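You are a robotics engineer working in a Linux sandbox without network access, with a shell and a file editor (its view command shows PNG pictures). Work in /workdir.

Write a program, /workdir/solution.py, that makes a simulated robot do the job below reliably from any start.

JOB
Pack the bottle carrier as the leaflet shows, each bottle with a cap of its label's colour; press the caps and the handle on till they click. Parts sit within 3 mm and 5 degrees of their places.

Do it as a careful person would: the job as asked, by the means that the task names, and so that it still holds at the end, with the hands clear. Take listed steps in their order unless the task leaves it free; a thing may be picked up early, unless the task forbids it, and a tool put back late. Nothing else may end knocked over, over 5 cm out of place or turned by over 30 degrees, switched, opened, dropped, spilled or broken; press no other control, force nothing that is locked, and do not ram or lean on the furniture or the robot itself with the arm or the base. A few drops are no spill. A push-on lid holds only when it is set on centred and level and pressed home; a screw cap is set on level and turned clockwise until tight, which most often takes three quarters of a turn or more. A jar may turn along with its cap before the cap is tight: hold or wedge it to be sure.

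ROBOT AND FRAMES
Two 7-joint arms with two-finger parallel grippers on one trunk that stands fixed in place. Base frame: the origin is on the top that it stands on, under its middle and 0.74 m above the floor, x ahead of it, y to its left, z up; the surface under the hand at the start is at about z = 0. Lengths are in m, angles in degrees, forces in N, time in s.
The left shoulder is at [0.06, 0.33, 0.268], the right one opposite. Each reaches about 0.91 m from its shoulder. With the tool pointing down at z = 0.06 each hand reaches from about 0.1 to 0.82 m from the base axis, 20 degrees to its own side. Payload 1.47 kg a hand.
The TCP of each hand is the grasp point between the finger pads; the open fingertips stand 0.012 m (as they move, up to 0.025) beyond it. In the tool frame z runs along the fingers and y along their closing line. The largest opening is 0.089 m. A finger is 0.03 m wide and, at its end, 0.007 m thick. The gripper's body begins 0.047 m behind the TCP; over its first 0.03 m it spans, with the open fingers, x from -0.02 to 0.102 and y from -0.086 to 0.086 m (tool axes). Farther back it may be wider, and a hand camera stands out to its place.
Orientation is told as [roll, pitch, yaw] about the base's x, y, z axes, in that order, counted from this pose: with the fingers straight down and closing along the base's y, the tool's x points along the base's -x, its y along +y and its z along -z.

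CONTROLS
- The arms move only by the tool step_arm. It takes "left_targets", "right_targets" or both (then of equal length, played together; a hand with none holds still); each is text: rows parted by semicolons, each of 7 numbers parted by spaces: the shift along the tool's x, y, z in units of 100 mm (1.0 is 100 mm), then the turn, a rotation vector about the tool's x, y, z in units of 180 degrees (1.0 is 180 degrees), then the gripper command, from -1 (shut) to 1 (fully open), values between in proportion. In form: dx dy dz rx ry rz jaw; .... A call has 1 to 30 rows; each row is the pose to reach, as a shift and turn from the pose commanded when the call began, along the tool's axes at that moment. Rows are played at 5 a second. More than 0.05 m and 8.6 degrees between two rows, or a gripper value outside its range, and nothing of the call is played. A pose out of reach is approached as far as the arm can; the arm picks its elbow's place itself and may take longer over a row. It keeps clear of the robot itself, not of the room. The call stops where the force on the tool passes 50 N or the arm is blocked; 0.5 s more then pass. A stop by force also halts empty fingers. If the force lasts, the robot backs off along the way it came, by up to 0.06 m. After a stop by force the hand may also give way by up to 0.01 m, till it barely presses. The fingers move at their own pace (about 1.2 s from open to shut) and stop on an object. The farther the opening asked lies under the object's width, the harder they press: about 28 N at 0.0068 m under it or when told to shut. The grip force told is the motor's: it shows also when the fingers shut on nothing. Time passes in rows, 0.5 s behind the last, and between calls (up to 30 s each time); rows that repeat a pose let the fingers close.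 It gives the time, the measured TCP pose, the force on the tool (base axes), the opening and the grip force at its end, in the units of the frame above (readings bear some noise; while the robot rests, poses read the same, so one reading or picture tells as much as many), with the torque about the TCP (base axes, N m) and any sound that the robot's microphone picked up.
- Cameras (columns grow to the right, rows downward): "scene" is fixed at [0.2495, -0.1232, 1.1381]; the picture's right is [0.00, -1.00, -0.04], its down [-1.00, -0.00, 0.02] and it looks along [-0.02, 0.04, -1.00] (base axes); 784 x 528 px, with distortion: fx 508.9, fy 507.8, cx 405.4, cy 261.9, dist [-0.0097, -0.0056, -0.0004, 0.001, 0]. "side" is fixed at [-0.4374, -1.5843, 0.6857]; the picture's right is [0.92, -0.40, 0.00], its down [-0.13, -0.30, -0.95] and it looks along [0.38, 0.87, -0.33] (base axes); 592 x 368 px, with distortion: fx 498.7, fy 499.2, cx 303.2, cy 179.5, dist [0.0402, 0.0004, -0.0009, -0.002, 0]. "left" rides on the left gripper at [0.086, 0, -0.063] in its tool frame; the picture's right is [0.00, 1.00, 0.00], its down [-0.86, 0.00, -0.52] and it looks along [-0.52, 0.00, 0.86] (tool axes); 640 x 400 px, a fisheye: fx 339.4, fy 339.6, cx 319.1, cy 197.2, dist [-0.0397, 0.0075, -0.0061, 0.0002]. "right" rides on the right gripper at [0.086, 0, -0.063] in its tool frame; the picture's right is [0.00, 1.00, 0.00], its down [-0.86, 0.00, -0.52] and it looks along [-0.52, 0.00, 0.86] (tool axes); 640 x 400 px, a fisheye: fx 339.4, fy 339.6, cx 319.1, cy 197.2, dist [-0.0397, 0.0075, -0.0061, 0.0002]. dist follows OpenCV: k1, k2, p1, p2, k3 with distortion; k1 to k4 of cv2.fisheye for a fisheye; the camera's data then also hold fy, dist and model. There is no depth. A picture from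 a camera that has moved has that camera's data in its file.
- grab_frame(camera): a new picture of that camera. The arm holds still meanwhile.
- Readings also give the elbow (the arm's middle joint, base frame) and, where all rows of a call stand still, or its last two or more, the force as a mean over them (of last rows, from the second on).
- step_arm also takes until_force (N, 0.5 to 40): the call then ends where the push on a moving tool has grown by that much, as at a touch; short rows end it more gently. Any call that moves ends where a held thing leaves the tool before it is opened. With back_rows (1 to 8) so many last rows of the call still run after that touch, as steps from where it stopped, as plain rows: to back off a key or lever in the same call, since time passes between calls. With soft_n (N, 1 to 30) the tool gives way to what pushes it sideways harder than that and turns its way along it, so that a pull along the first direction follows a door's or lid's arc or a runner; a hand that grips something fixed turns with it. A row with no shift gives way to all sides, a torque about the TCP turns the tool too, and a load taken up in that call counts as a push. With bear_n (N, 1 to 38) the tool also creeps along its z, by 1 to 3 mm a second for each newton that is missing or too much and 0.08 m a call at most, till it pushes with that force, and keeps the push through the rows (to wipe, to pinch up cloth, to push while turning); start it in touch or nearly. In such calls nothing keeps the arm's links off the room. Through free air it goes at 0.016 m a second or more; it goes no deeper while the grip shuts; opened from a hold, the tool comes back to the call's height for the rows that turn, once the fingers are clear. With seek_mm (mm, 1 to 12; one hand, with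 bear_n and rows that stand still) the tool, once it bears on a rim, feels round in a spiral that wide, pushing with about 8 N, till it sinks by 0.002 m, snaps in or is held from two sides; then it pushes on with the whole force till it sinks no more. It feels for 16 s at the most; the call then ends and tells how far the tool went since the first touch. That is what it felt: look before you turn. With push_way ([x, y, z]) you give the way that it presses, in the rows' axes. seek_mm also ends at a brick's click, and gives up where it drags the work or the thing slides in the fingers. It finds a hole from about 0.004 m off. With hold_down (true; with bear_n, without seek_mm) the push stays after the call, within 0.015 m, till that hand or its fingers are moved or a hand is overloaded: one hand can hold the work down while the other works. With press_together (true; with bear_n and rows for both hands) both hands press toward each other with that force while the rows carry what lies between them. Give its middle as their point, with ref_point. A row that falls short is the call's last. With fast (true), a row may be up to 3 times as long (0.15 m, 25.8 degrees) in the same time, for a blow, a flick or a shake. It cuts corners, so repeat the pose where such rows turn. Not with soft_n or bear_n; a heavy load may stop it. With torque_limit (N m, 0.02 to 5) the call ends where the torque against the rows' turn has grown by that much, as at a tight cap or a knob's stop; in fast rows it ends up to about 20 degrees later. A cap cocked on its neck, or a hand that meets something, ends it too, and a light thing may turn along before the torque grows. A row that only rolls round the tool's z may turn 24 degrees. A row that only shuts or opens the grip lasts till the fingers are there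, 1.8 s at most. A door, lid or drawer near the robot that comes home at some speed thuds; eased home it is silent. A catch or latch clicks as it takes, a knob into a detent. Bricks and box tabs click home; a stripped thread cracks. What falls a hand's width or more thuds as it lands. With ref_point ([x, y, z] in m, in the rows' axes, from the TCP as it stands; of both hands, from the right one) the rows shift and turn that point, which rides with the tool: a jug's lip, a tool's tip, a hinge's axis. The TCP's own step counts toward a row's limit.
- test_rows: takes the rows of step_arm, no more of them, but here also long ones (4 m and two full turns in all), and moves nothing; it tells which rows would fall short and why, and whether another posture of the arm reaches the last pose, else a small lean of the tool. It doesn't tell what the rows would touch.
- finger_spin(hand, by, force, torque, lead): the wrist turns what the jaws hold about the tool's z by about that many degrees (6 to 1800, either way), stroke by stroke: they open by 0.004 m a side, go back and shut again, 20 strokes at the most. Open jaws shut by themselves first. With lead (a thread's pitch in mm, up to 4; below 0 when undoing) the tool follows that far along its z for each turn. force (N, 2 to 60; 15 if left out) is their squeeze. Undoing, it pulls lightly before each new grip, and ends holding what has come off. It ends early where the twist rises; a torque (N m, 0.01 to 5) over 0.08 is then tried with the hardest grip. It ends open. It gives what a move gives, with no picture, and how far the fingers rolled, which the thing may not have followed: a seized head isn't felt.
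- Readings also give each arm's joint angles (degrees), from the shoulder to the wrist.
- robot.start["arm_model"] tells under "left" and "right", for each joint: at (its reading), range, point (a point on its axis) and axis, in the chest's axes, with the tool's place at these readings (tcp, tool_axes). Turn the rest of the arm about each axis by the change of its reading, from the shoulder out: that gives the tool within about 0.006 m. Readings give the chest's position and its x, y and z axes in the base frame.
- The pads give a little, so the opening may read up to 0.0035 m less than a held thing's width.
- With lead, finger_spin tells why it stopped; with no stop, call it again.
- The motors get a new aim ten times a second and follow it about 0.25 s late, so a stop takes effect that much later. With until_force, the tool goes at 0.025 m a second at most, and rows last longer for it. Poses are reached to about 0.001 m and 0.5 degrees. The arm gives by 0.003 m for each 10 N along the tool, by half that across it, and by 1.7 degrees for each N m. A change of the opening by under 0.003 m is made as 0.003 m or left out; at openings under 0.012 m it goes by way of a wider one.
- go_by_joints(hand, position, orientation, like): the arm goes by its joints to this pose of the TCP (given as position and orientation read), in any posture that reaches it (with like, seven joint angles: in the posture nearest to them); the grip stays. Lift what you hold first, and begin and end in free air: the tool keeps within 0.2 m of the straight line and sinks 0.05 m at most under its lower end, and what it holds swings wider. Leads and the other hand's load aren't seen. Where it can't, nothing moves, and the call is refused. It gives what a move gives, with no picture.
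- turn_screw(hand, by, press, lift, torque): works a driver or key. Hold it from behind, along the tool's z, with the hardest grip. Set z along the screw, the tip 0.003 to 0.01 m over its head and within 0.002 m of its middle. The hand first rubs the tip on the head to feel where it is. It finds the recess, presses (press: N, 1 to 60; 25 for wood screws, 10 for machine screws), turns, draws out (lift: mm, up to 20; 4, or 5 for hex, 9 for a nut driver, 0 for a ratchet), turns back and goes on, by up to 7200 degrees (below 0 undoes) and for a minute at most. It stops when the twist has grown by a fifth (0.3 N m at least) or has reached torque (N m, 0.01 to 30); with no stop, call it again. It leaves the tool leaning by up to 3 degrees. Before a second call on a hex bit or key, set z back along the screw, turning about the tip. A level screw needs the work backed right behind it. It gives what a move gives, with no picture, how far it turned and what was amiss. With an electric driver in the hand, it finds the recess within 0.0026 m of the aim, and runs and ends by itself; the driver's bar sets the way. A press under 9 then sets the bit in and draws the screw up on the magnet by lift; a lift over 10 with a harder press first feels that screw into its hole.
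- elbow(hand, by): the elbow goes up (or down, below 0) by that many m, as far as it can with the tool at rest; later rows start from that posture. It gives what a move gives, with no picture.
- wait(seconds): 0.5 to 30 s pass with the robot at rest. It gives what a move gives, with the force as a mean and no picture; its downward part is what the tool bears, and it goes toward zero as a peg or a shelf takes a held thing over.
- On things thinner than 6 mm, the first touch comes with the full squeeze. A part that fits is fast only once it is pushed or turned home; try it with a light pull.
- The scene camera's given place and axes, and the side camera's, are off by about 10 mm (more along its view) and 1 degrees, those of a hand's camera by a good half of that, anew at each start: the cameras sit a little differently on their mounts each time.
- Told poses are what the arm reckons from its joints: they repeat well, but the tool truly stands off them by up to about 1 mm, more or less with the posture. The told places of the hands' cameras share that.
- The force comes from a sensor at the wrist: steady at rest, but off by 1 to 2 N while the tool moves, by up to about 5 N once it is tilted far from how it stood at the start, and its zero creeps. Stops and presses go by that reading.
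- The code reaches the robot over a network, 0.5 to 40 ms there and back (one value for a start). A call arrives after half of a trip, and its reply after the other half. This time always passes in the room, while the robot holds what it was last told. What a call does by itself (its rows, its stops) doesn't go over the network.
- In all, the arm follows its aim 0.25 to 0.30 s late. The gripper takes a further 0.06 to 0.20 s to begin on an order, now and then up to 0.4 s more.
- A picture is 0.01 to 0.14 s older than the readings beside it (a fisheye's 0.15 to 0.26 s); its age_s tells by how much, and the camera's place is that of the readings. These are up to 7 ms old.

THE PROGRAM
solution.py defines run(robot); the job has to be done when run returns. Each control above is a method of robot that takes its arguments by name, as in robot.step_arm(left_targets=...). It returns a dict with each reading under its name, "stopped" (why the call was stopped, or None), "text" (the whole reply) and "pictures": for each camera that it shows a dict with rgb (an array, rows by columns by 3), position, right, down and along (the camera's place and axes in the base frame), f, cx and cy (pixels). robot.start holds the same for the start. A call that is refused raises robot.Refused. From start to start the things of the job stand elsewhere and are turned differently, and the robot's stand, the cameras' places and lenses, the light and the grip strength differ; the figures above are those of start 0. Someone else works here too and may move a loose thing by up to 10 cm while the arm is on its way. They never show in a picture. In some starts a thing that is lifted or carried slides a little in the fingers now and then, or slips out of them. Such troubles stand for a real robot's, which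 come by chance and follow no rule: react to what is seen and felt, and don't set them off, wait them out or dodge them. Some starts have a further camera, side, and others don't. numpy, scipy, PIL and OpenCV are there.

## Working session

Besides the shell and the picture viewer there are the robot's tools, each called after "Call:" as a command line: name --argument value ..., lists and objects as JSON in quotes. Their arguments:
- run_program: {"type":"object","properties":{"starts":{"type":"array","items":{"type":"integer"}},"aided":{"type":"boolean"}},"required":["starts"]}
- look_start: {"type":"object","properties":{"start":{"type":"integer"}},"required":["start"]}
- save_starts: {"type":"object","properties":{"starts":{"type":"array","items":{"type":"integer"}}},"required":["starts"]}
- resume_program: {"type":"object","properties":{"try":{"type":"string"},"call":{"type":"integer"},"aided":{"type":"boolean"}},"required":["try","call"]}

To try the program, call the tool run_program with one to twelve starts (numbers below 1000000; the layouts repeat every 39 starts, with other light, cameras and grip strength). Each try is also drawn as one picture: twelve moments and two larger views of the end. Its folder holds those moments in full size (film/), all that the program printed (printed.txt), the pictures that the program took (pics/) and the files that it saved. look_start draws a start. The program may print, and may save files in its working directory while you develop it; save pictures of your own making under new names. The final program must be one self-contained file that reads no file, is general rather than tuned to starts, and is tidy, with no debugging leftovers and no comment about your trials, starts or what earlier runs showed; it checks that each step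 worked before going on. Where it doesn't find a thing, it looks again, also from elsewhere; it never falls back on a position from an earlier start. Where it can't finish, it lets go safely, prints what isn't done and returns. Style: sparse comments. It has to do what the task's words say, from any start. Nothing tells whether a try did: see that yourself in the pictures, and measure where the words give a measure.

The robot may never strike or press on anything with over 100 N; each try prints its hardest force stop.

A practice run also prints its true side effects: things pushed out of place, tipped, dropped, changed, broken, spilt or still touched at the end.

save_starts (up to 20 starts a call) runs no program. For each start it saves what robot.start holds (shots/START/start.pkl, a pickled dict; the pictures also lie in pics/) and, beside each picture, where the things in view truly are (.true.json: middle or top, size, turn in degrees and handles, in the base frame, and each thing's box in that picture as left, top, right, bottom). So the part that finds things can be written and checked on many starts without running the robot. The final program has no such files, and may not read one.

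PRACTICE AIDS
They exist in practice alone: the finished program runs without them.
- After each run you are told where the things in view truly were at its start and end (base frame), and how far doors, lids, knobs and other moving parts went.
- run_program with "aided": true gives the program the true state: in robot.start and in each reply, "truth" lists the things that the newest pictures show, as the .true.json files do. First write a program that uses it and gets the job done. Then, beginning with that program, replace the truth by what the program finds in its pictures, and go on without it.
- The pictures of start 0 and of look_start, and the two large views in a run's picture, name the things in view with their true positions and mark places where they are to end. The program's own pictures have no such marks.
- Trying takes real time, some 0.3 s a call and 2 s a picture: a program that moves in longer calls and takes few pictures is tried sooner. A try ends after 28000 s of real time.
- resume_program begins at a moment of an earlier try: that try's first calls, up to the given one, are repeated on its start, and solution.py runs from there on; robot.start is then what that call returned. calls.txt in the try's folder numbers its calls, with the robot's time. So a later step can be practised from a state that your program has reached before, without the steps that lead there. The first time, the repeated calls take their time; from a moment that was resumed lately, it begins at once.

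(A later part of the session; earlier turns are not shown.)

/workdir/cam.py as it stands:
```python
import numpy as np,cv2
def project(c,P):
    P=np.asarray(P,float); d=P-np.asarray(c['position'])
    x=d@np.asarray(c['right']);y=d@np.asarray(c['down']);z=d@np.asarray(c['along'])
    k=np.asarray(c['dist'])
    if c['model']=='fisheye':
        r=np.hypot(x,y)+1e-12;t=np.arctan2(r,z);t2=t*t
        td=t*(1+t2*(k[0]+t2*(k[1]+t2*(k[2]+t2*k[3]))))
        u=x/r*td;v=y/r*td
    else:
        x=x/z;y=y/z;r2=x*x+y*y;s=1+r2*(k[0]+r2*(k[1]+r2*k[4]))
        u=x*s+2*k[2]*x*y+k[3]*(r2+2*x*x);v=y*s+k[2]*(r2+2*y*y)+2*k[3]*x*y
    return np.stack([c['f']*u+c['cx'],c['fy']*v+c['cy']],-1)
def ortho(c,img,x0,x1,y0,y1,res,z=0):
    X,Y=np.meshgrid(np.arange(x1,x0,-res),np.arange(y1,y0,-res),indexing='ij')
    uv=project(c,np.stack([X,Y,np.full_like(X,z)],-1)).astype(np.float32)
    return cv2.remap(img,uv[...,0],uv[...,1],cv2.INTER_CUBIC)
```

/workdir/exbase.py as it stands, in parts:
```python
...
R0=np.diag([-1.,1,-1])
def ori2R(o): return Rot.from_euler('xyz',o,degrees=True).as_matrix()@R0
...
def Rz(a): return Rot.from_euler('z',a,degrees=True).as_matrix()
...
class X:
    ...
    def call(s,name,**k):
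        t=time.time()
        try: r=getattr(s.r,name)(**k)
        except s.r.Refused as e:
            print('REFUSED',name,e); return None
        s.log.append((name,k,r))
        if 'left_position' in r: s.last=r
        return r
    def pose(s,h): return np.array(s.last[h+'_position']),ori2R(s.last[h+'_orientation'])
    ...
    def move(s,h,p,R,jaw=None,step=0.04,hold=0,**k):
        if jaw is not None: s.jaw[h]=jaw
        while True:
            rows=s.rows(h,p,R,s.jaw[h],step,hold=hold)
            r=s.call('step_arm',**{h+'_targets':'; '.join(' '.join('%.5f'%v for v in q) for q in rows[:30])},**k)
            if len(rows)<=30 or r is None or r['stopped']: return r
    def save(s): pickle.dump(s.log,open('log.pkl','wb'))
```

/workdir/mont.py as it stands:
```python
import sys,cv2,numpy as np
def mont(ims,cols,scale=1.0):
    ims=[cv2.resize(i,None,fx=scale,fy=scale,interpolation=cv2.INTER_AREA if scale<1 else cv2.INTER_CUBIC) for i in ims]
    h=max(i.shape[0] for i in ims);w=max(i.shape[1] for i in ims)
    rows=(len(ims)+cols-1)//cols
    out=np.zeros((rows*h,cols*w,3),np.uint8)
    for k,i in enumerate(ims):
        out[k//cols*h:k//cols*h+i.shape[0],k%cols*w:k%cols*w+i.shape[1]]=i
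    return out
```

View /workdir/v/a.png

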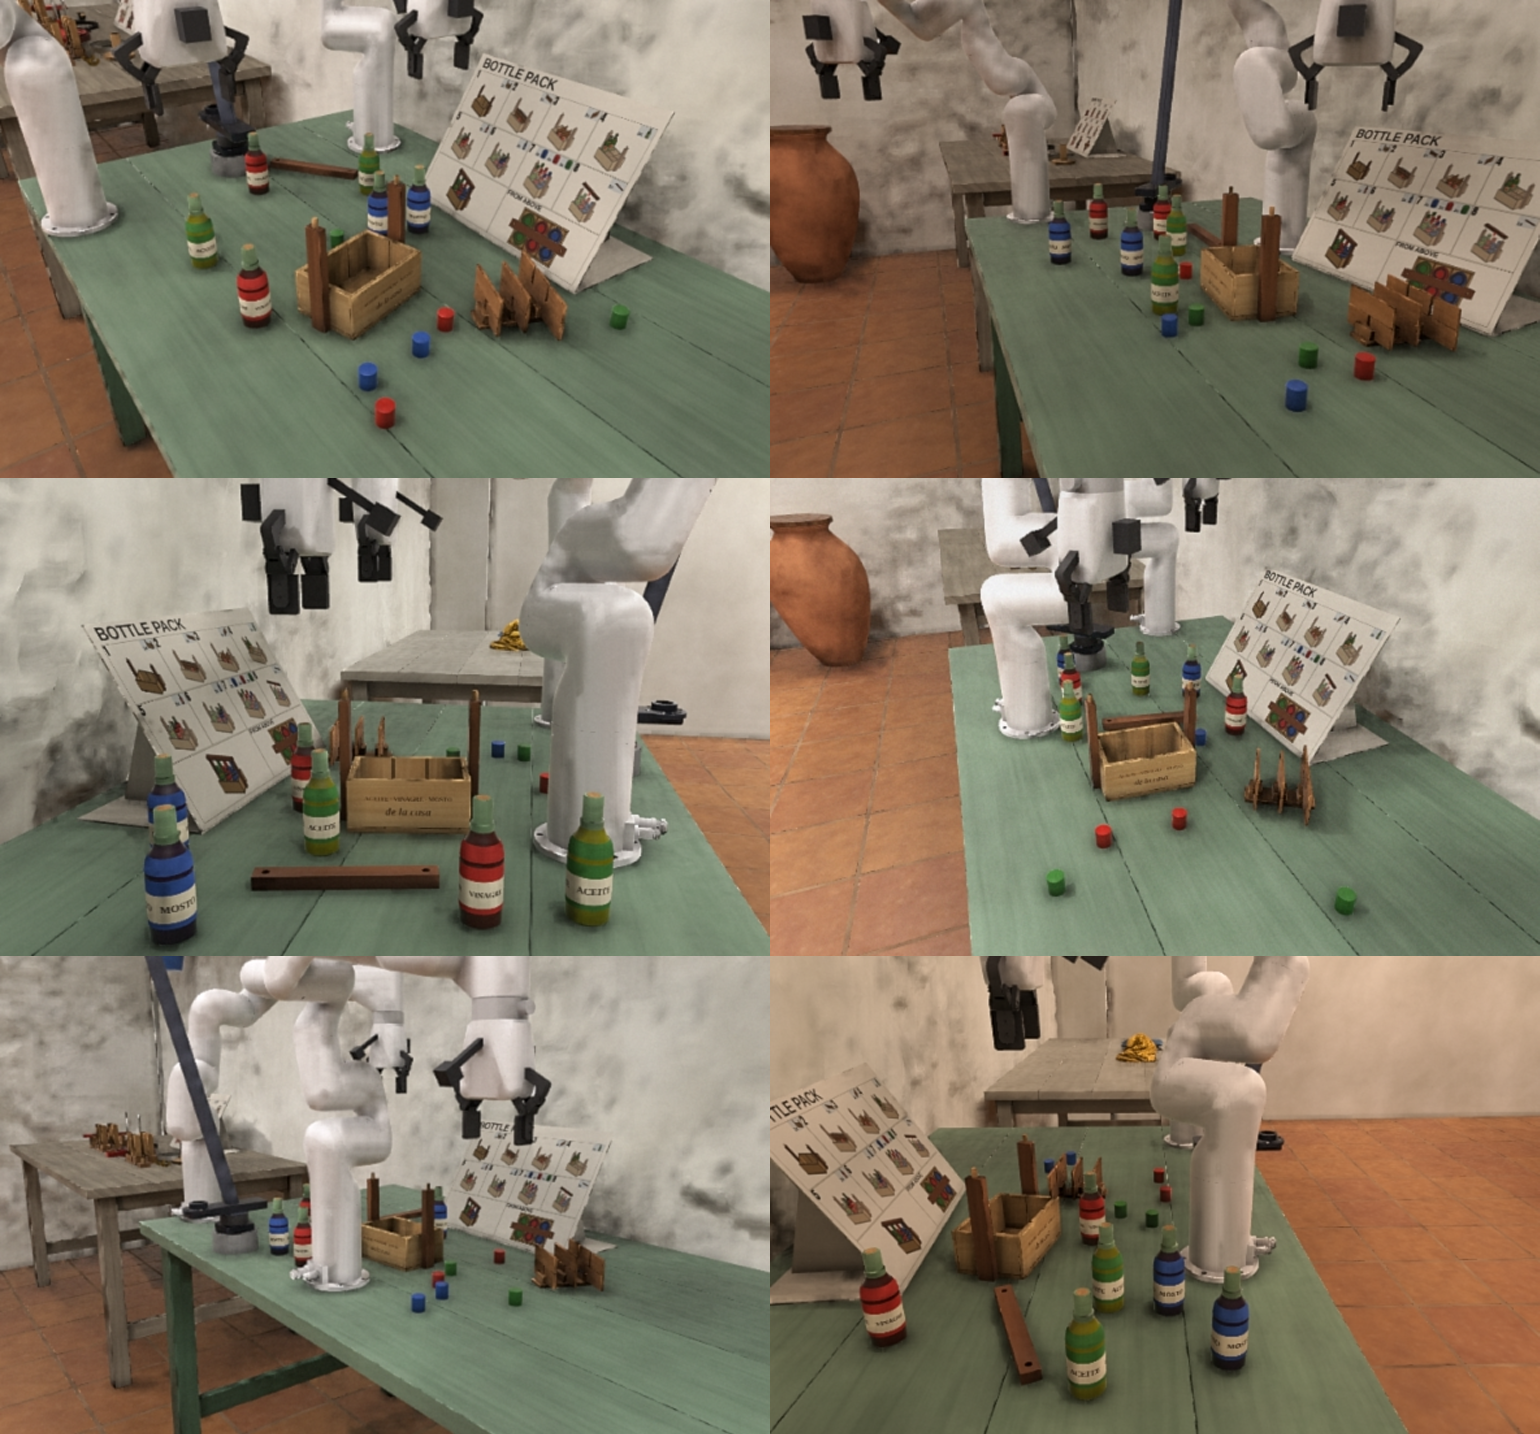

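```bash
cd /workdir; python3 -c "
from mont import *
import glob
f=sorted(glob.glob('runs/004_start13/pics/*.png'))[4:];print([a[-13:] for a in f])
cv2.imwrite('v/a.png',mont([cv2.imread(a) for a in f[:12]],3))
cv2.imwrite('v/b.png',mont([cv2.imread(a) for a in f[16:28]],3))
"
```

```text
['/005_left.png', '/007_left.png', '/009_left.png', '/012_left.png', '/014_left.png', '/016_left.png', '/019_left.png', '/021_left.png', '/023_left.png', '/026_left.png', '/028_left.png', '/030_left.png', '/033_left.png', '/035_left.png', '/037_left.png', '/040_left.png', '/045_left.png', '/047_left.png', '/049_left.png', '/052_left.png', '/054_left.png', '058_right.png', '061_right.png', '063_right.png', '066_right.png', '068_right.png', '070_right.png', '073_right.png', '074_scene.png', '/075_side.png']
```

View /workdir/v/a.png

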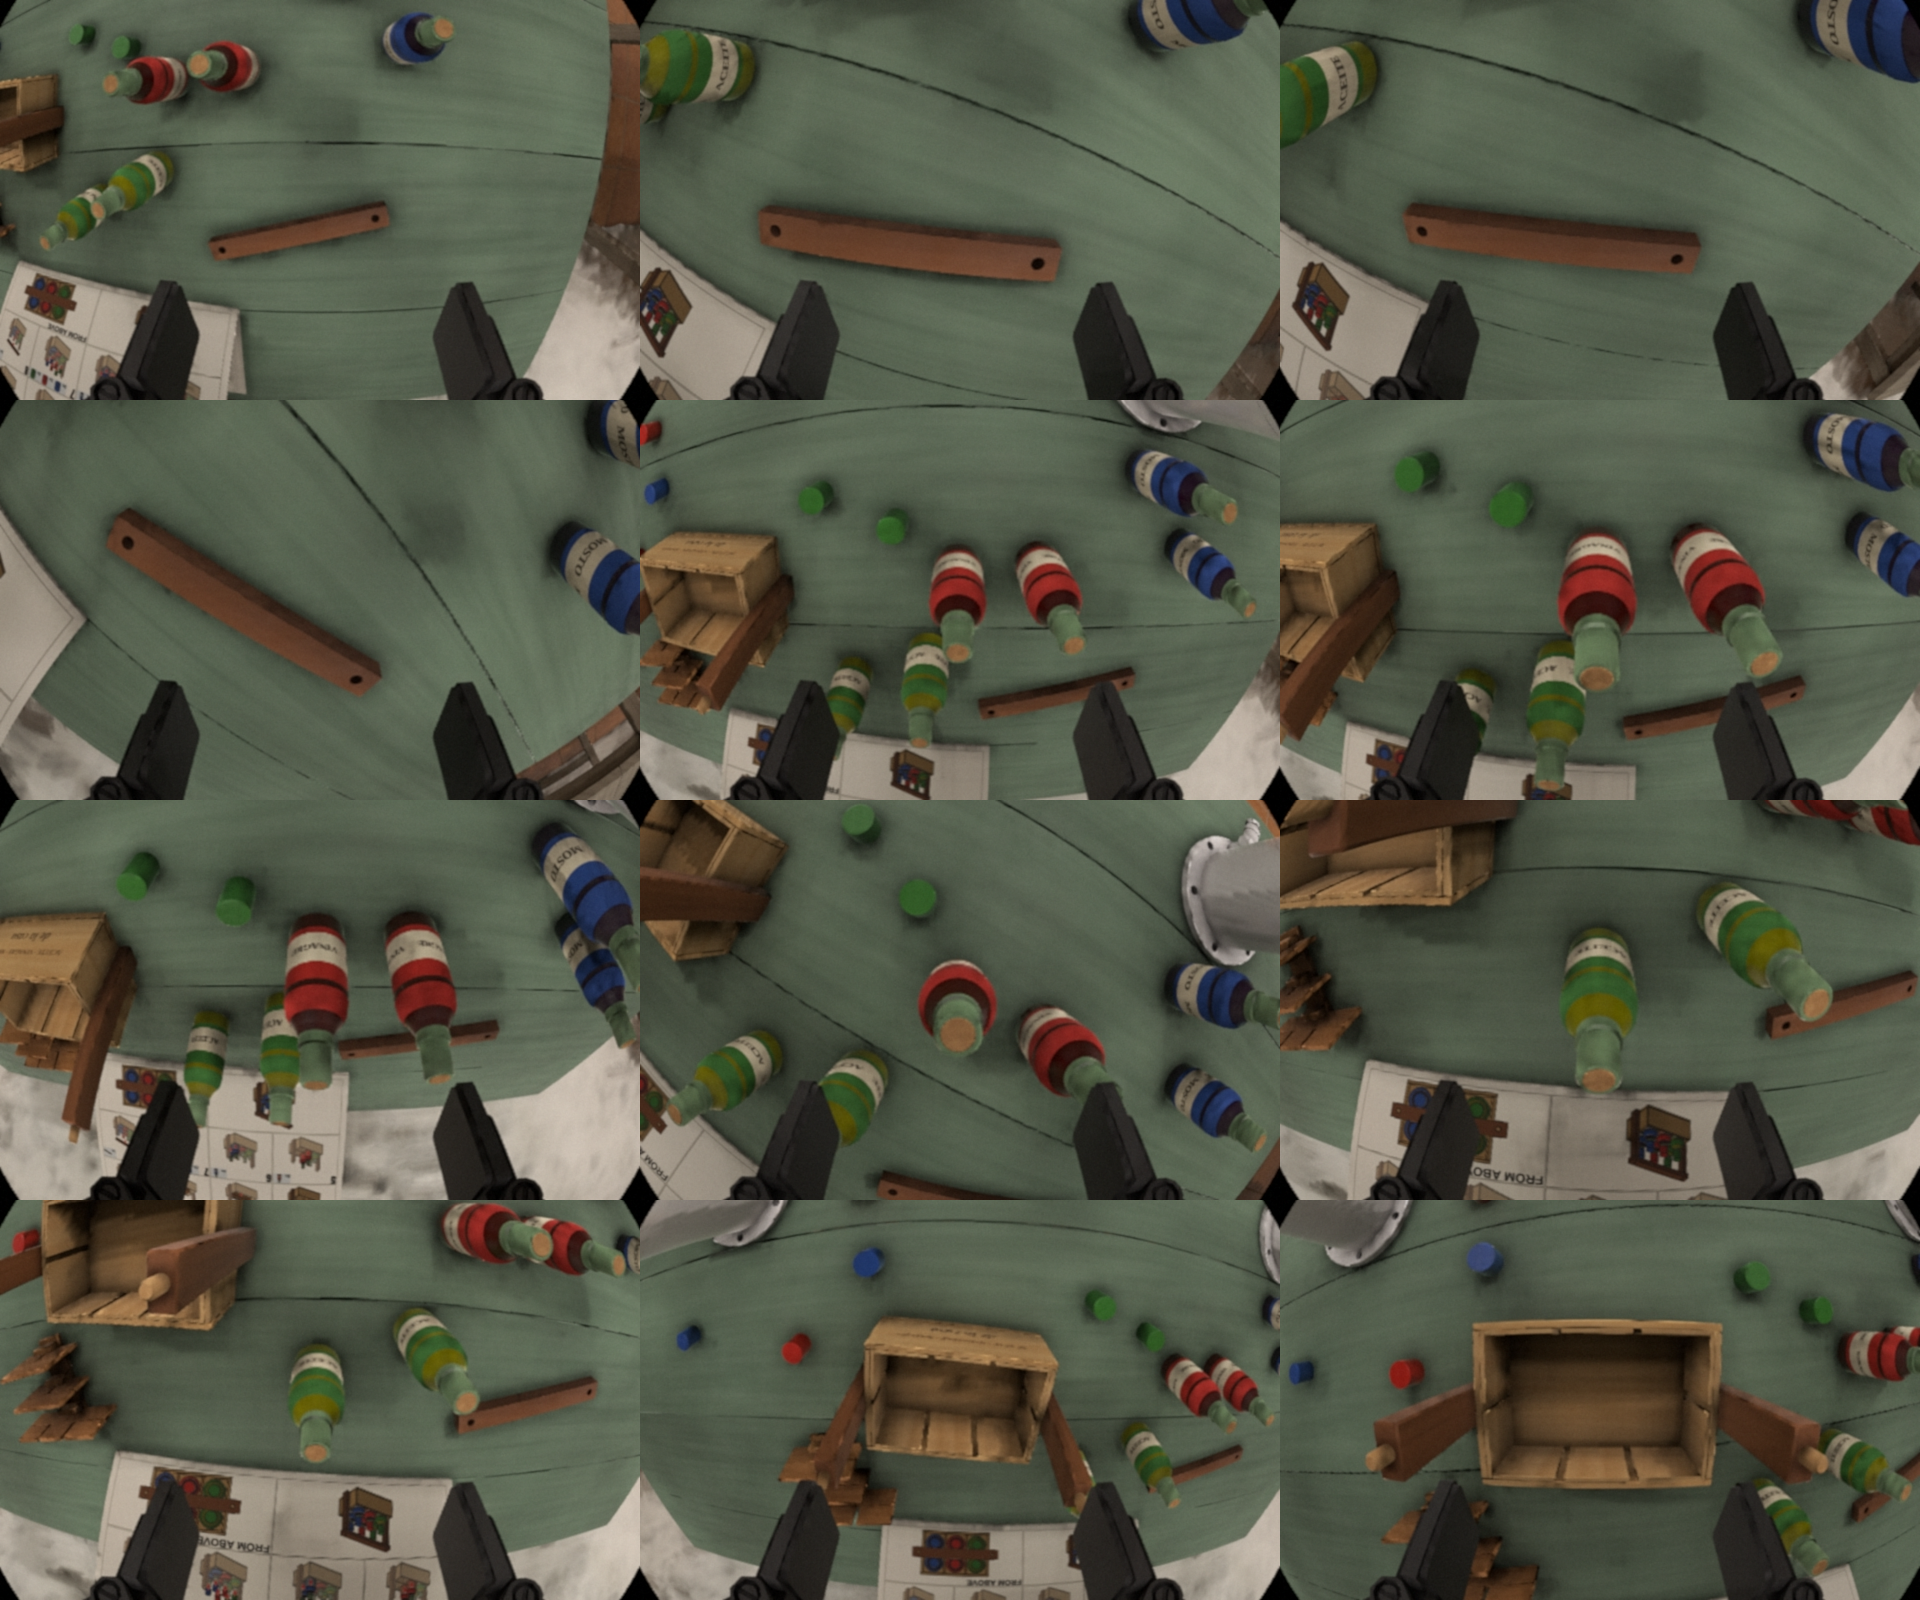

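View /workdir/v/b.png

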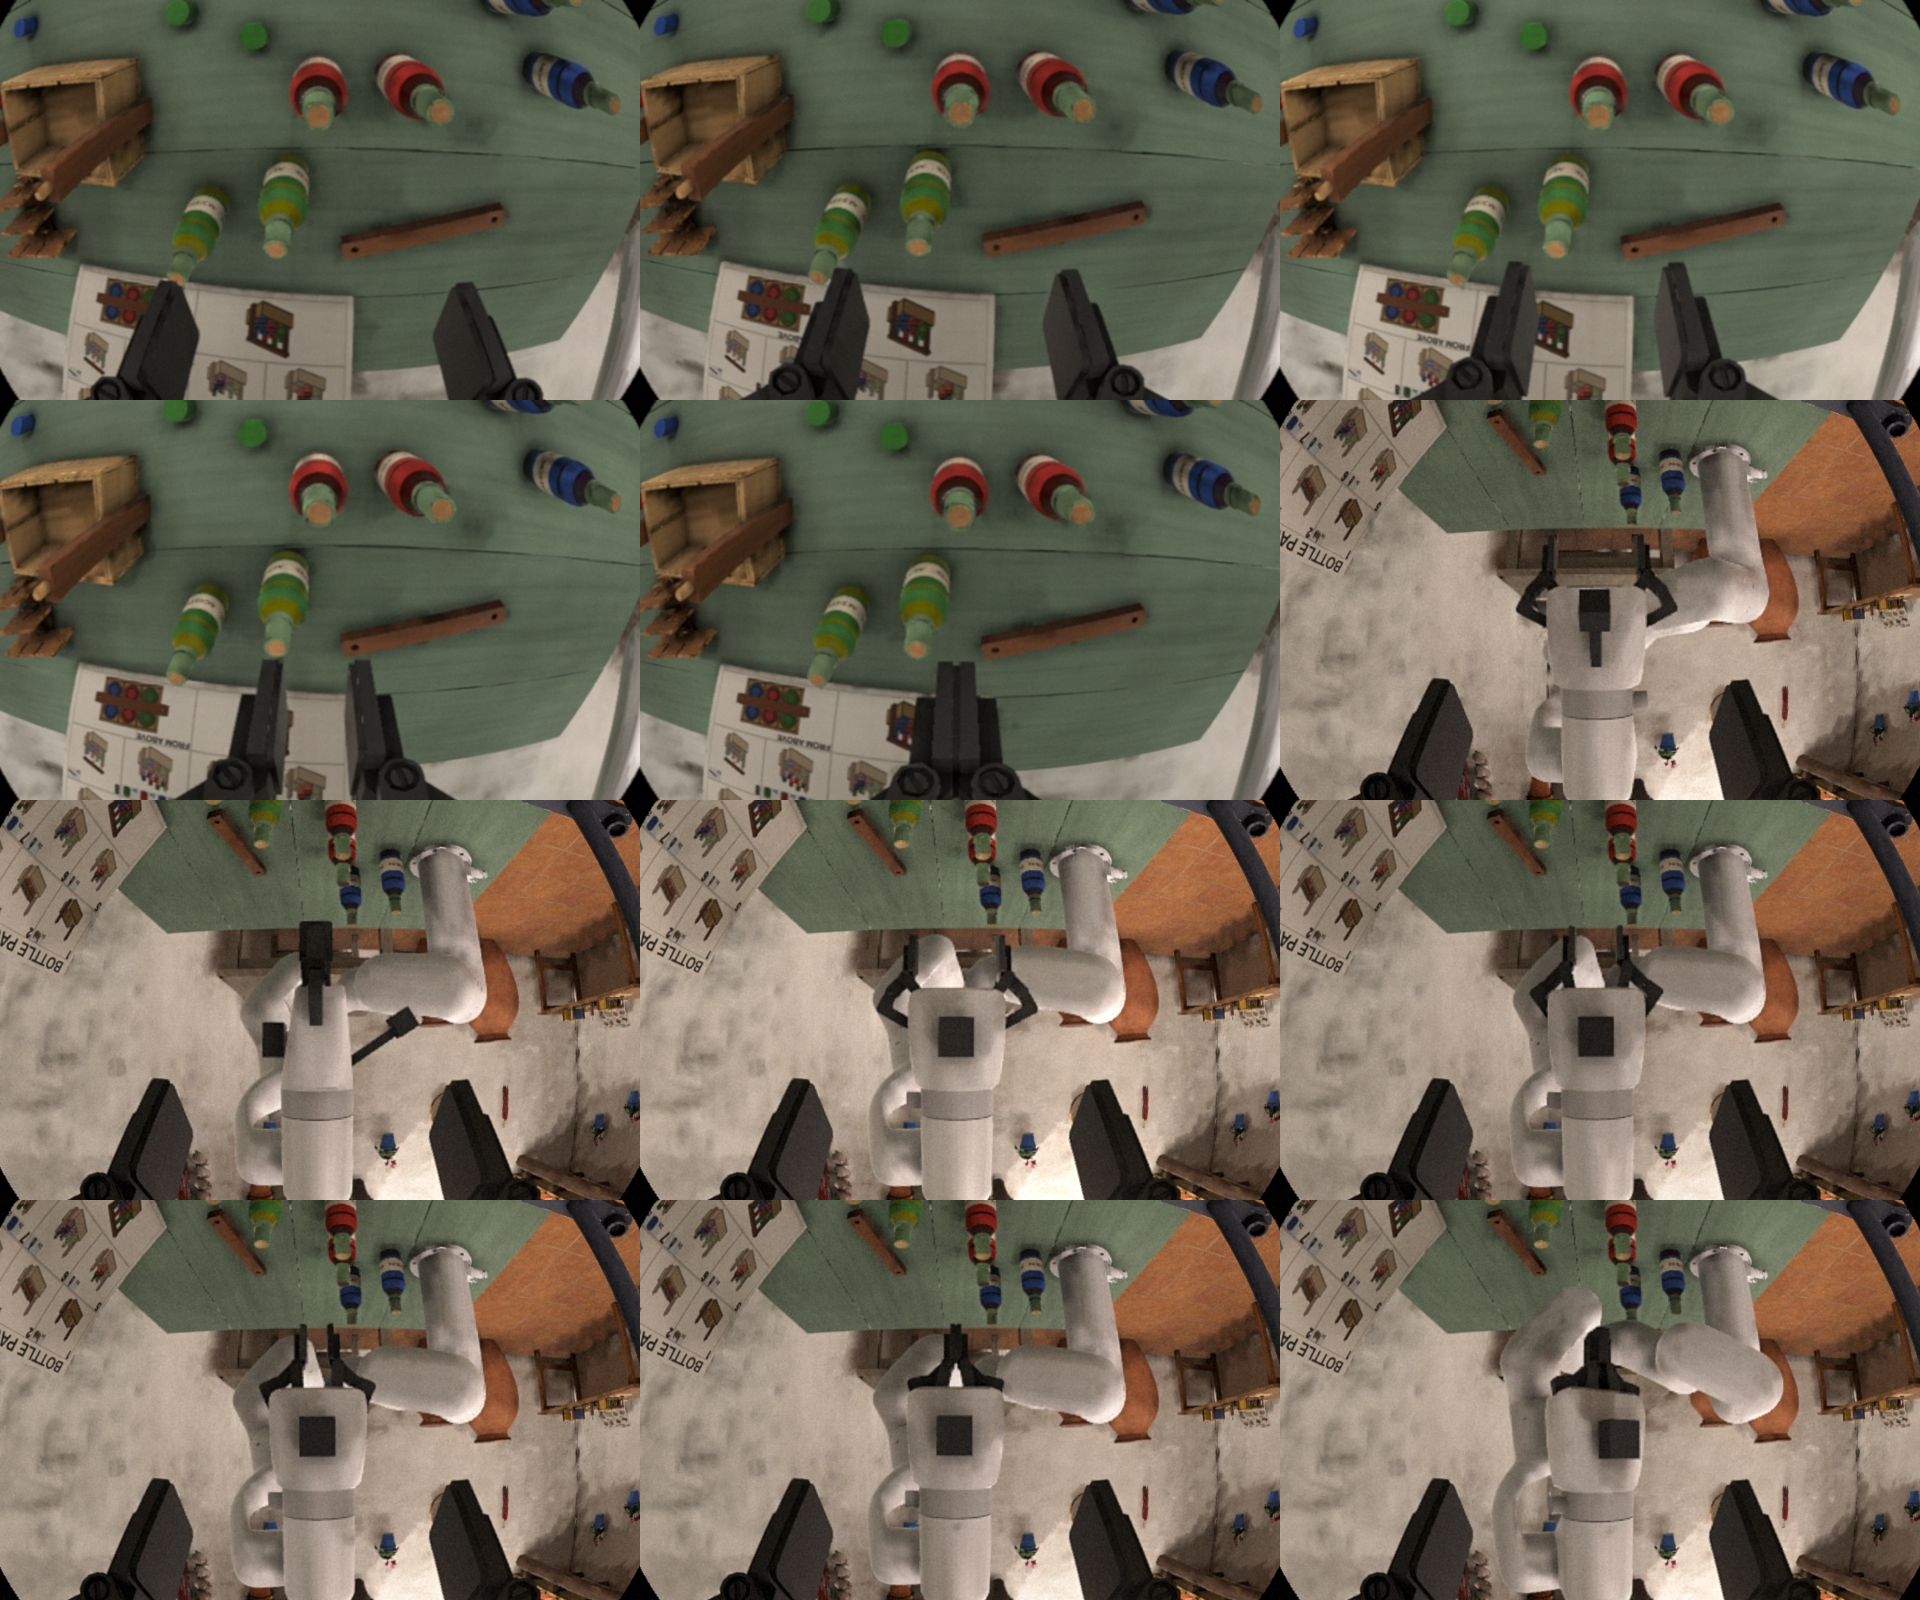

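```bash
cd /workdir; cat > ba0.py <<'E'
import pickle,numpy as np,cv2
from scipy.optimize import least_squares
from scipy.spatial.transform import Rotation as Rot
from cam import *
def frames(run,h):
    L=pickle.load(open(f'runs/{run}/log.pkl','rb'));out=[];last=None
    for n,k,r in L:
        if n=='grab_frame':
            if h in r['pictures']: c=r['pictures'][h];c['read']=last;out.append(c)
        else: last=r
    return out
def corr(c,m):
    R=np.stack([c['right'],c['down'],c['along']],1)
    U,_,V=np.linalg.svd(R);R=U@V
    R2=R@Rot.from_rotvec(m[3:]).as_matrix()
    d=dict(c);d['position']=c['position']+R@m[:3];d['right'],d['down'],d['along']=R2.T
    return d
def rays(c,uv):
    uv=np.asarray(uv,float);x=(uv[...,0]-c['cx'])/c['f'];y=(uv[...,1]-c['cy'])/c['fy'];td=np.hypot(x,y)+1e-12;t=td.copy();k=c['dist']
    for _ in range(8): t=td/(1+t*t*(k[0]+t*t*(k[1]+t*t*(k[2]+t*t*k[3]))))
    s=np.sin(t)/td
    return (x*s)[...,None]*c['right']+(y*s)[...,None]*c['down']+np.cos(t)[...,None]*c['along']
def calib(F):
    sift=cv2.SIFT_create(contrastThreshold=0.015)
    K=[]
    for c in F:
        m=np.full((400,640),255,np.uint8);m[255:,80:560]=0
        k,d=sift.detectAndCompute(cv2.resize(cv2.cvtColor(c['rgb'],cv2.COLOR_RGB2GRAY),None,fx=1,fy=1),m);K.append((np.array([p.pt for p in k])-0.25,d))
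    P=[]
    for i in range(len(F)):
        for j in range(i):
            if np.linalg.norm(F[i]['position']-F[j]['position'])<0.02: continue
            M=cv2.BFMatcher().knnMatch(K[i][1],K[j][1],2)
            M=[a for a,b in M if a.distance<0.7*b.distance]
            if len(M)>3: P.append((i,j,K[i][0][[a.queryIdx for a in M]],K[j][0][[a.trainIdx for a in M]]))
    def res(m):
        G=[corr(c,m) for c in F];o=[]
        for i,j,a,b in P:
            ra,rb=rays(G[i],a),rays(G[j],b);t=G[i]['position']-G[j]['position'];t/=np.linalg.norm(t)
            na,nb=np.cross(t,ra),np.cross(t,rb)
            o.append(339*np.sum(na*rb,1)/np.sqrt((na**2).sum(1)+(nb**2).sum(1)))
        return np.concatenate(o)
    m=np.zeros(6)
    for sc in (3,1,0.5): s=least_squares(res,m,loss='cauchy',f_scale=sc,x_scale=0.01);m=s.x
    r=res(m);print(len(r),np.median(abs(r)),m[:3]*1e3,np.degrees(m[3:]))
    return m
if __name__=='__main__':
    mr=calib(frames('003_start13','right'));ml=calib(frames('004_start13','left')[:16])
    np.save('m13.npy',[ml,mr])
E
python3 ba0.py; cat > rect.py <<'E'
from ba0 import *
from exbase import *
from mont import mont
def rect(c,O,A,B,ar,br,res=0.00025,step=0.01,gamma=0.7):
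    a=np.arange(ar[0],ar[1],res);b=np.arange(br[1],br[0],-res)
    P=np.array(O)+a[None,:,None]*np.array(A)+b[:,None,None]*np.array(B)
    uv=project(c,P).astype(np.float32)
    im=cv2.remap(c['rgb'][...,::-1].copy(),uv[...,0],uv[...,1],cv2.INTER_CUBIC);im=(255*(im/255.)**gamma).astype(np.uint8)
    ov=im.copy()
    for v in np.arange(np.ceil(ar[0]/step),ar[1]/step)*step:
        x=int(round((v-ar[0])/res));cv2.line(ov,(x,0),(x,im.shape[0]),(255,255,0),1);cv2.putText(im,'%d'%round(v*1e3),(x+1,10),0,0.35,(0,255,255))
    for v in np.arange(np.ceil(br[0]/step),br[1]/step)*step:
        y=int(round((br[1]-v)/res));cv2.line(ov,(0,y),(im.shape[1],y),(255,255,0),1);cv2.putText(im,'%d'%round(v*1e3),(0,y-1),0,0.35,(0,255,255))
    return cv2.addWeighted(im,0.75,ov,0.25,0)
ml,mr=np.load('m13.npy')
E
python3 -c "
from rect import *
F=[corr(c,mr) for c in frames('004_start13','right')]
ims=[]
for i,pl in [(1,'x'),(2,'y'),(3,'y'),(4,'y'),(5,'y')]:
    c=F[i];r=c['read'];R=ori2R(r['left_orientation']);print(r['left_finger_gap'],r['left_orientation'],r['left_joint angles'])
    ims.append(rect(c,r['left_position'],R[:,0 if pl=='x' else 1],-R[:,2],(-0.11,0.11),(-0.03,0.2),0.0004))
cv2.imwrite('v/a.png',mont(ims,3))
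"
```

```text
679 30.831634436038033 [ 4.64147384 -2.09965225  7.99343367] [ 0.71226749 -0.31597598  0.3020653 ]
1541 49.697749504784916 [-0.34766208 -5.7263396  -1.11774764] [-0.27493447  0.40307261 -0.28243914]
0.0887 [-0.2, -0.1, 0.0] [-36.7, 100.2, 136.3, 135.6, -60.6, 128.4, -75.0]
0.0887 [-0.4, -0.1, -90.0] [-30.1, 105.7, 139.8, 134.6, -62.1, 135.2, -160.8]
0.0447 [0.3, 0.1, -90.0] [-30.2, 105.4, 139.7, 134.8, -62.5, 135.4, -161.0]
0.022 [0.3, 0.1, -90.0] [-30.1, 105.3, 139.7, 134.9, -62.4, 135.2, -160.7]
0.0 [-0.5, -0.2, -90.0] [-30.4, 105.9, 139.6, 134.6, -62.3, 135.2, -161.1]
```

View /workdir/v/a.png

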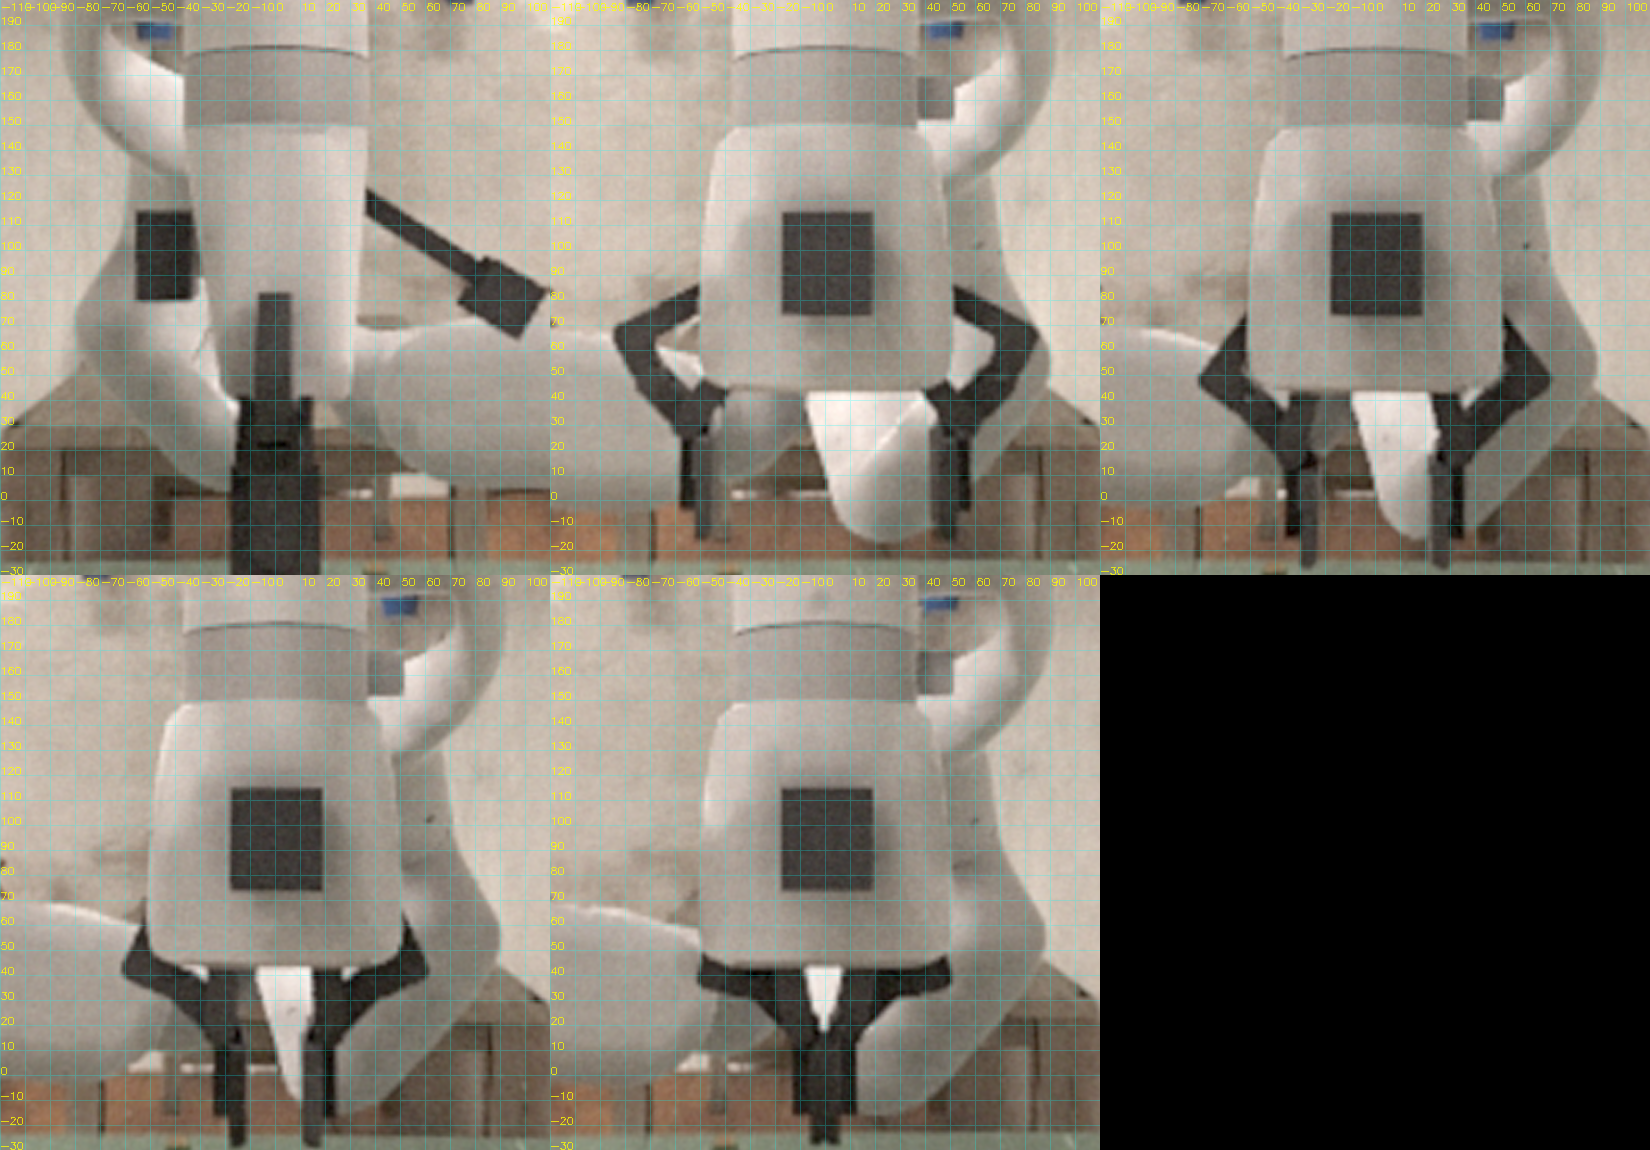

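```bash
cd /workdir; python3 -c "
from exbase import *
for s in (0,1,2,10,33):
    st=pickle.load(open(f'shots/{s}/start.pkl','rb'))
    for h in ('left','right'):
        c=st['pictures'][h];R=ori2R(st[h+'_orientation']);p=np.array(st[h+'_position'])
        print(s,h,np.round(R.T@(c['position']-p),4),np.round(R.T@c['along'],4),c['f'],c['cx'],c['dist'])
"; cat > ex3.py <<'E'
def run(robot):
    x=X(robot); h='right'
    t0=time.time()
    x.move('left',[0.3,0.35,0.35],R0)
    def err(p,R):
        q,Q=x.pose(h); return np.round((q-p)*1e3,2),np.round(np.degrees(Rot.from_matrix(Q@R.T).as_rotvec()),2)
    pc,Rc=x.pose(h)
    def cmd(p,R,hold=0,step=0.04):
        nonlocal pc,Rc
        d=Rc.T@(p-pc); w=Rot.from_matrix(Rc.T@R).as_rotvec()
        n=int(max(1,np.ceil(np.linalg.norm(d)/step),np.ceil(np.degrees(np.linalg.norm(w))/8)))
        out=[list(d*10*i/n)+list(w/np.pi*i/n)+[1] for i in range(1,n+1)]
        out+=[out[-1]]*hold
        x.call('step_arm',right_targets='; '.join(' '.join('%.6f'%v for v in q) for q in out)); pc,Rc=p,R
    for p,a in [([0.35,-0.3,0.25],0),([0.28,-0.11,0.22],40),([0.3,-0.2,0.22],-30),([0.4,-0.35,0.2],10)]:
        p=np.array(p);R=Rz(a)@R0
        cmd(p,R);print('move',*err(p,R),x.last['time'])
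        x.call('wait',seconds=0.5);print('wait',*err(p,R))
        x.call('wait',seconds=2);print('wait',*err(p,R))
        cmd(p,R,hold=2);print('hold',*err(p,R))
        for k in range(5):
            q,Q=x.pose(h)
            cmd(pc+p-q,R@Q.T@Rc,hold=1);print(' corr',*err(p,R),'cmd-true',*err(pc,Rc))
        for k in range(4):
            p=p+[0,0,-0.01];cmd(pc+[0,0,-0.01],Rc,step=0.002);print(' down',*err(p,R),x.last[h+'_wrist_force'])
        for k in range(4):
            p=p+[0.0003,0,0];cmd(pc+[0.0003,0,0],Rc);print(' side',*err(p,R))
    print('real',time.time()-t0,'sim',x.last['time'],len(x.log))
    t0=time.time();r=robot.test_rows(right_targets='0 0 1 0 0 0 1; 0 0 1 0 0 0.9 1; 8 0 1 0 0 0.9 1');print(r['text'],time.time()-t0)
    r=x.call('go_by_joints',hand='right',position=[0.3,-0.1,0.3],orientation=[0,0,-120]);print(r['text'])
    t0=time.time();x.call('grab_frame',camera='right');print(time.time()-t0)
    t0=time.time();x.call('wait',seconds=20);print(time.time()-t0)
    x.save()
E
cat exbase.py ex3.py > solution.py
```

```text
0 left [ 0.0864 -0.0004 -0.0637] [-0.5185 -0.001   0.855 ] 339.4 319.1 [-0.0397  0.0075 -0.0061  0.0002]
0 right [ 0.0855 -0.0007 -0.0635] [-5.186e-01 -1.000e-04  8.551e-01] 339.4 319.1 [-0.0397  0.0075 -0.0061  0.0002]
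1 left [ 0.0857 -0.0003 -0.0639] [-0.5165 -0.0014  0.8563] 339.4 319.1 [-0.0397  0.0075 -0.0061  0.0002]
1 right [ 0.0852  0.0006 -0.064 ] [-0.5172 -0.0009  0.8559] 339.4 319.1 [-0.0397  0.0075 -0.0061  0.0002]
2 left [ 0.0857 -0.0003 -0.064 ] [-0.5178  0.      0.8555] 339.4 319.1 [-0.0397  0.0075 -0.0061  0.0002]
2 right [ 0.0853  0.0006 -0.0638] [-5.178e-01 -2.000e-04  8.555e-01] 339.4 319.1 [-0.0397  0.0075 -0.0061  0.0002]
10 left [ 0.0859  0.     -0.0637] [-5.175e-01  6.000e-04  8.557e-01] 339.4 319.1 [-0.0397  0.0075 -0.0061  0.0002]
10 right [ 0.0864  0.001  -0.0639] [-5.175e-01 -4.000e-04  8.557e-01] 339.4 319.1 [-0.0397  0.0075 -0.0061  0.0002]
33 left [ 0.0858 -0.0001 -0.0635] [-5.178e-01 -1.000e-04  8.555e-01] 339.4 319.1 [-0.0397  0.0075 -0.0061  0.0002]
33 right [ 0.0859  0.0007 -0.0639] [-5.164e-01  3.000e-04  8.563e-01] 339.4 319.1 [-0.0397  0.0075 -0.0061  0.0002]
```

Call:
run_program --starts '[13]'

```text
start 13: the program ran to its end; ended at 113 s after 73 calls; force stops 0; side effects: none; picture: runs/005_start13/film.png
truly, at the start (base frame, m): wooden bottle carrier middle [0.279, -0.111, 0.089], turned -97.0 degrees; long divider middle [0.456, -0.262, 0.038], turned -83.0 degrees; short divider middle [0.377, -0.272, 0.038], turned -83.0 degrees; short divider middle [0.416, -0.267, 0.038], turned -83.0 degrees; oil bottle middle [0.402, 0.033, 0.063], turned 147.0 degrees; oil bottle middle [0.365, 0.121, 0.063], turned -161.0 degrees; vinegar bottle middle [0.262, 0.224, 0.063], turned -3.0 degrees; vinegar bottle middle [0.267, 0.151, 0.063], turned -83.0 degrees; must bottle middle [0.165, 0.319, 0.063], turned -21.0 degrees; must bottle middle [0.236, 0.382, 0.063], turned -105.0 degrees; green bottle cap middle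 [0.196, 0.029, 0.014], turned -19.0 degrees; green bottle cap middle [0.225, 0.096, 0.014], turned -103.0 degrees; red bottle cap middle [0.088, -0.191, 0.014], turned -109.0 degrees; red bottle cap middle [0.242, -0.277, 0.014], turned -89.0 degrees; blue bottle cap middle [0.217, -0.44, 0.014], turned 51.0 degrees; blue bottle cap middle [0.159, -0.189, 0.014], turned 106.0 degrees
truly, at the end (base frame, m): wooden bottle carrier middle [0.279, -0.111, 0.089], turned -97.0 degrees; long divider middle [0.456, -0.262, 0.038], turned -83.0 degrees; short divider middle [0.377, -0.272, 0.038], turned -83.0 degrees; short divider middle [0.416, -0.267, 0.038], turned -83.0 degrees; oil bottle middle [0.402, 0.033, 0.063], turned 147.0 degrees; oil bottle middle [0.365, 0.121, 0.063], turned -161.0 degrees; vinegar bottle middle [0.262, 0.224, 0.063], turned -3.0 degrees; vinegar bottle middle [0.267, 0.151, 0.063], turned -83.0 degrees; must bottle middle [0.165, 0.319, 0.063], turned -21.0 degrees; must bottle middle [0.236, 0.382, 0.063], turned -105.0 degrees; green bottle cap middle [0.196, 0.029, 0.014], turned -19.0 degrees; green bottle cap middle [0.225, 0.096, 0.014], turned -103.0 degrees; red bottle cap middle [0.088, -0.191, 0.014], turned -109.0 degrees; red bottle cap middle [0.242, -0.277, 0.014], turned -89.0 degrees; blue bottle cap middle [0.217, -0.44, 0.014], turned 51.0 degrees; blue bottle cap middle [0.159, -0.189, 0.014], turned 106.0 degrees
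md-true [-0.3  0.3  0.7] [-0.19 -0.12  0.  ]
 corr [-0.2  0.4 -0.6] [0.29 0.3  0.1 ] cmd-true [-0.5  0.7  0.1] [0.1  0.17 0.1 ]
 down [-0.1 -0.6 -0.1] [0.29 0.3  0.1 ] [0.2, 0.0, 0.2]
 down [ 0.5 -0.8  0. ] [0.29 0.3  0.1 ] [-0.2, 0.0, 0.2]
 down [ 0.  -0.7 -0.2] [0.29 0.3  0.1 ] [-0.5, 0.0, 0.7]
 down [ 0.6 -0.5 -0.1] [0.29 0.3  0.1 ] [0.4, 0.0, 0.7]
 side [ 0.3 -0.4  0.1] [0.29 0.3  0.1 ]
 side [-0.  -0.4  0.1] [0.29 0.3  0.1 ]
 side [-0.3 -0.4  0.1] [0.29 0.3  0.1 ]
 side [ 0.5 -0.6  0.2] [0.29 0.3  0.1 ]
move [-0.5 -0.3  0.1] [ 0.26  0.25 -0.  ] 69.2
wait [-0.5 -0.3  0.1] [ 0.18  0.13 -0.  ]
wait [-0.5 -0.3  0.1] [ 0.18  0.13 -0.  ]
hold [-0.5 -0.3  0.1] [ 0.18  0.13 -0.  ]
 corr [-0.5 -0.2  0.1] [-0.48 -0.19 -0.  ] cmd-true [-1.  -0.5  0.2] [-0.3  -0.05 -0.  ]
 corr [ 0.8  0.4 -0.1] [ 0.18  0.13 -0.  ] cmd-true [-0.2 -0.1  0.1] [-0.12  0.08 -0.  ]
 corr [-0.4 -0.3  0. ] [ 0.18  0.13 -0.  ] cmd-true [-0.6 -0.4  0.1] [ 0.06  0.21 -0.  ]
 corr [-0.5 -0.3  0. ] [ 0.05 -0.3  -0.1 ] cmd-true [-1.1 -0.7  0.1] [ 0.12 -0.08 -0.1 ]
 corr [0.7 0.7 0.9] [ 0.18  0.13 -0.  ] cmd-true [-0.4  0.   1. ] [ 0.29  0.05 -0.1 ]
 down [0.9 0.  0.5] [ 0.18  0.13 -0.1 ] [-0.1, 0.0, 0.5]
 down [ 0.8  0.8 -0.3] [ 0.16  0.23 -0.  ] [0.3, 0.0, 0.5]
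 down [1.1 0.2 0. ] [ 0.18  0.13 -0.  ] [0.0, 0.0, 0.1]
 down [0.3 0.1 0.4] [ 0.18  0.13 -0.  ] [-0.1, 0.0, 0.7]
 side [-0.   0.1  0.6] [ 0.18  0.13 -0.  ]
 side [0.7 0.2 0.5] [ 0.18  0.13 -0.  ]
 side [0.4 0.2 0.5] [ 0.18  0.13 -0.  ]
 side [0.1 0.2 0.5] [ 0.18  0.13 -0.  ]
real 48.66324591636658 sim 89.0 70
right hand would fall short: row 3 (row 3: the arm would meet the robot's body; short by 0.69 m and 0.0 degrees; another posture of the arm reaches the last pose) 0.4453926086425781
time: 92.7
left_position: [0.2998, 0.3496, 0.3496]
left_orientation: [0.0, 0.0, 0.0]
left_wrist_force: [0.2, -0.2, 0.0]
left_wrist_torque: [0.02, 0.05, 0.01]
left_finger_gap: 0.0887
left_finger_force: 0.0
left_joint angles: [38.9, -53.4, -23.8, 133.4, -19.1, 97.1, -158.3]
left_elbow: [-0.088, 0.4762, 0.481]
right_position: [0.3001, -0.0993, 0.3]
right_orientation: [0.2, -0.1, -119.8]
right_wrist_force: [-0.1, 0.1, 0.1]
right_wrist_torque: [-0.01, 0.0, -0.02]
right_finger_gap: 0.0887
right_finger_force: 0.2
right_joint angles: [-42.4, -66.2, 50.0, 127.2, 45.8, 102.8, -63.9]
right_elbow: [-0.1009, -0.129, 0.417]
chest position: [-0.0001, -0.0001, 0.2679]
chest axes: [[1.0, 0.0, 0.0], [0.0, 1.0, 0.0], [0.0, 0.0, 1.0]]
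1.3885586261749268
8.673652172088623
```

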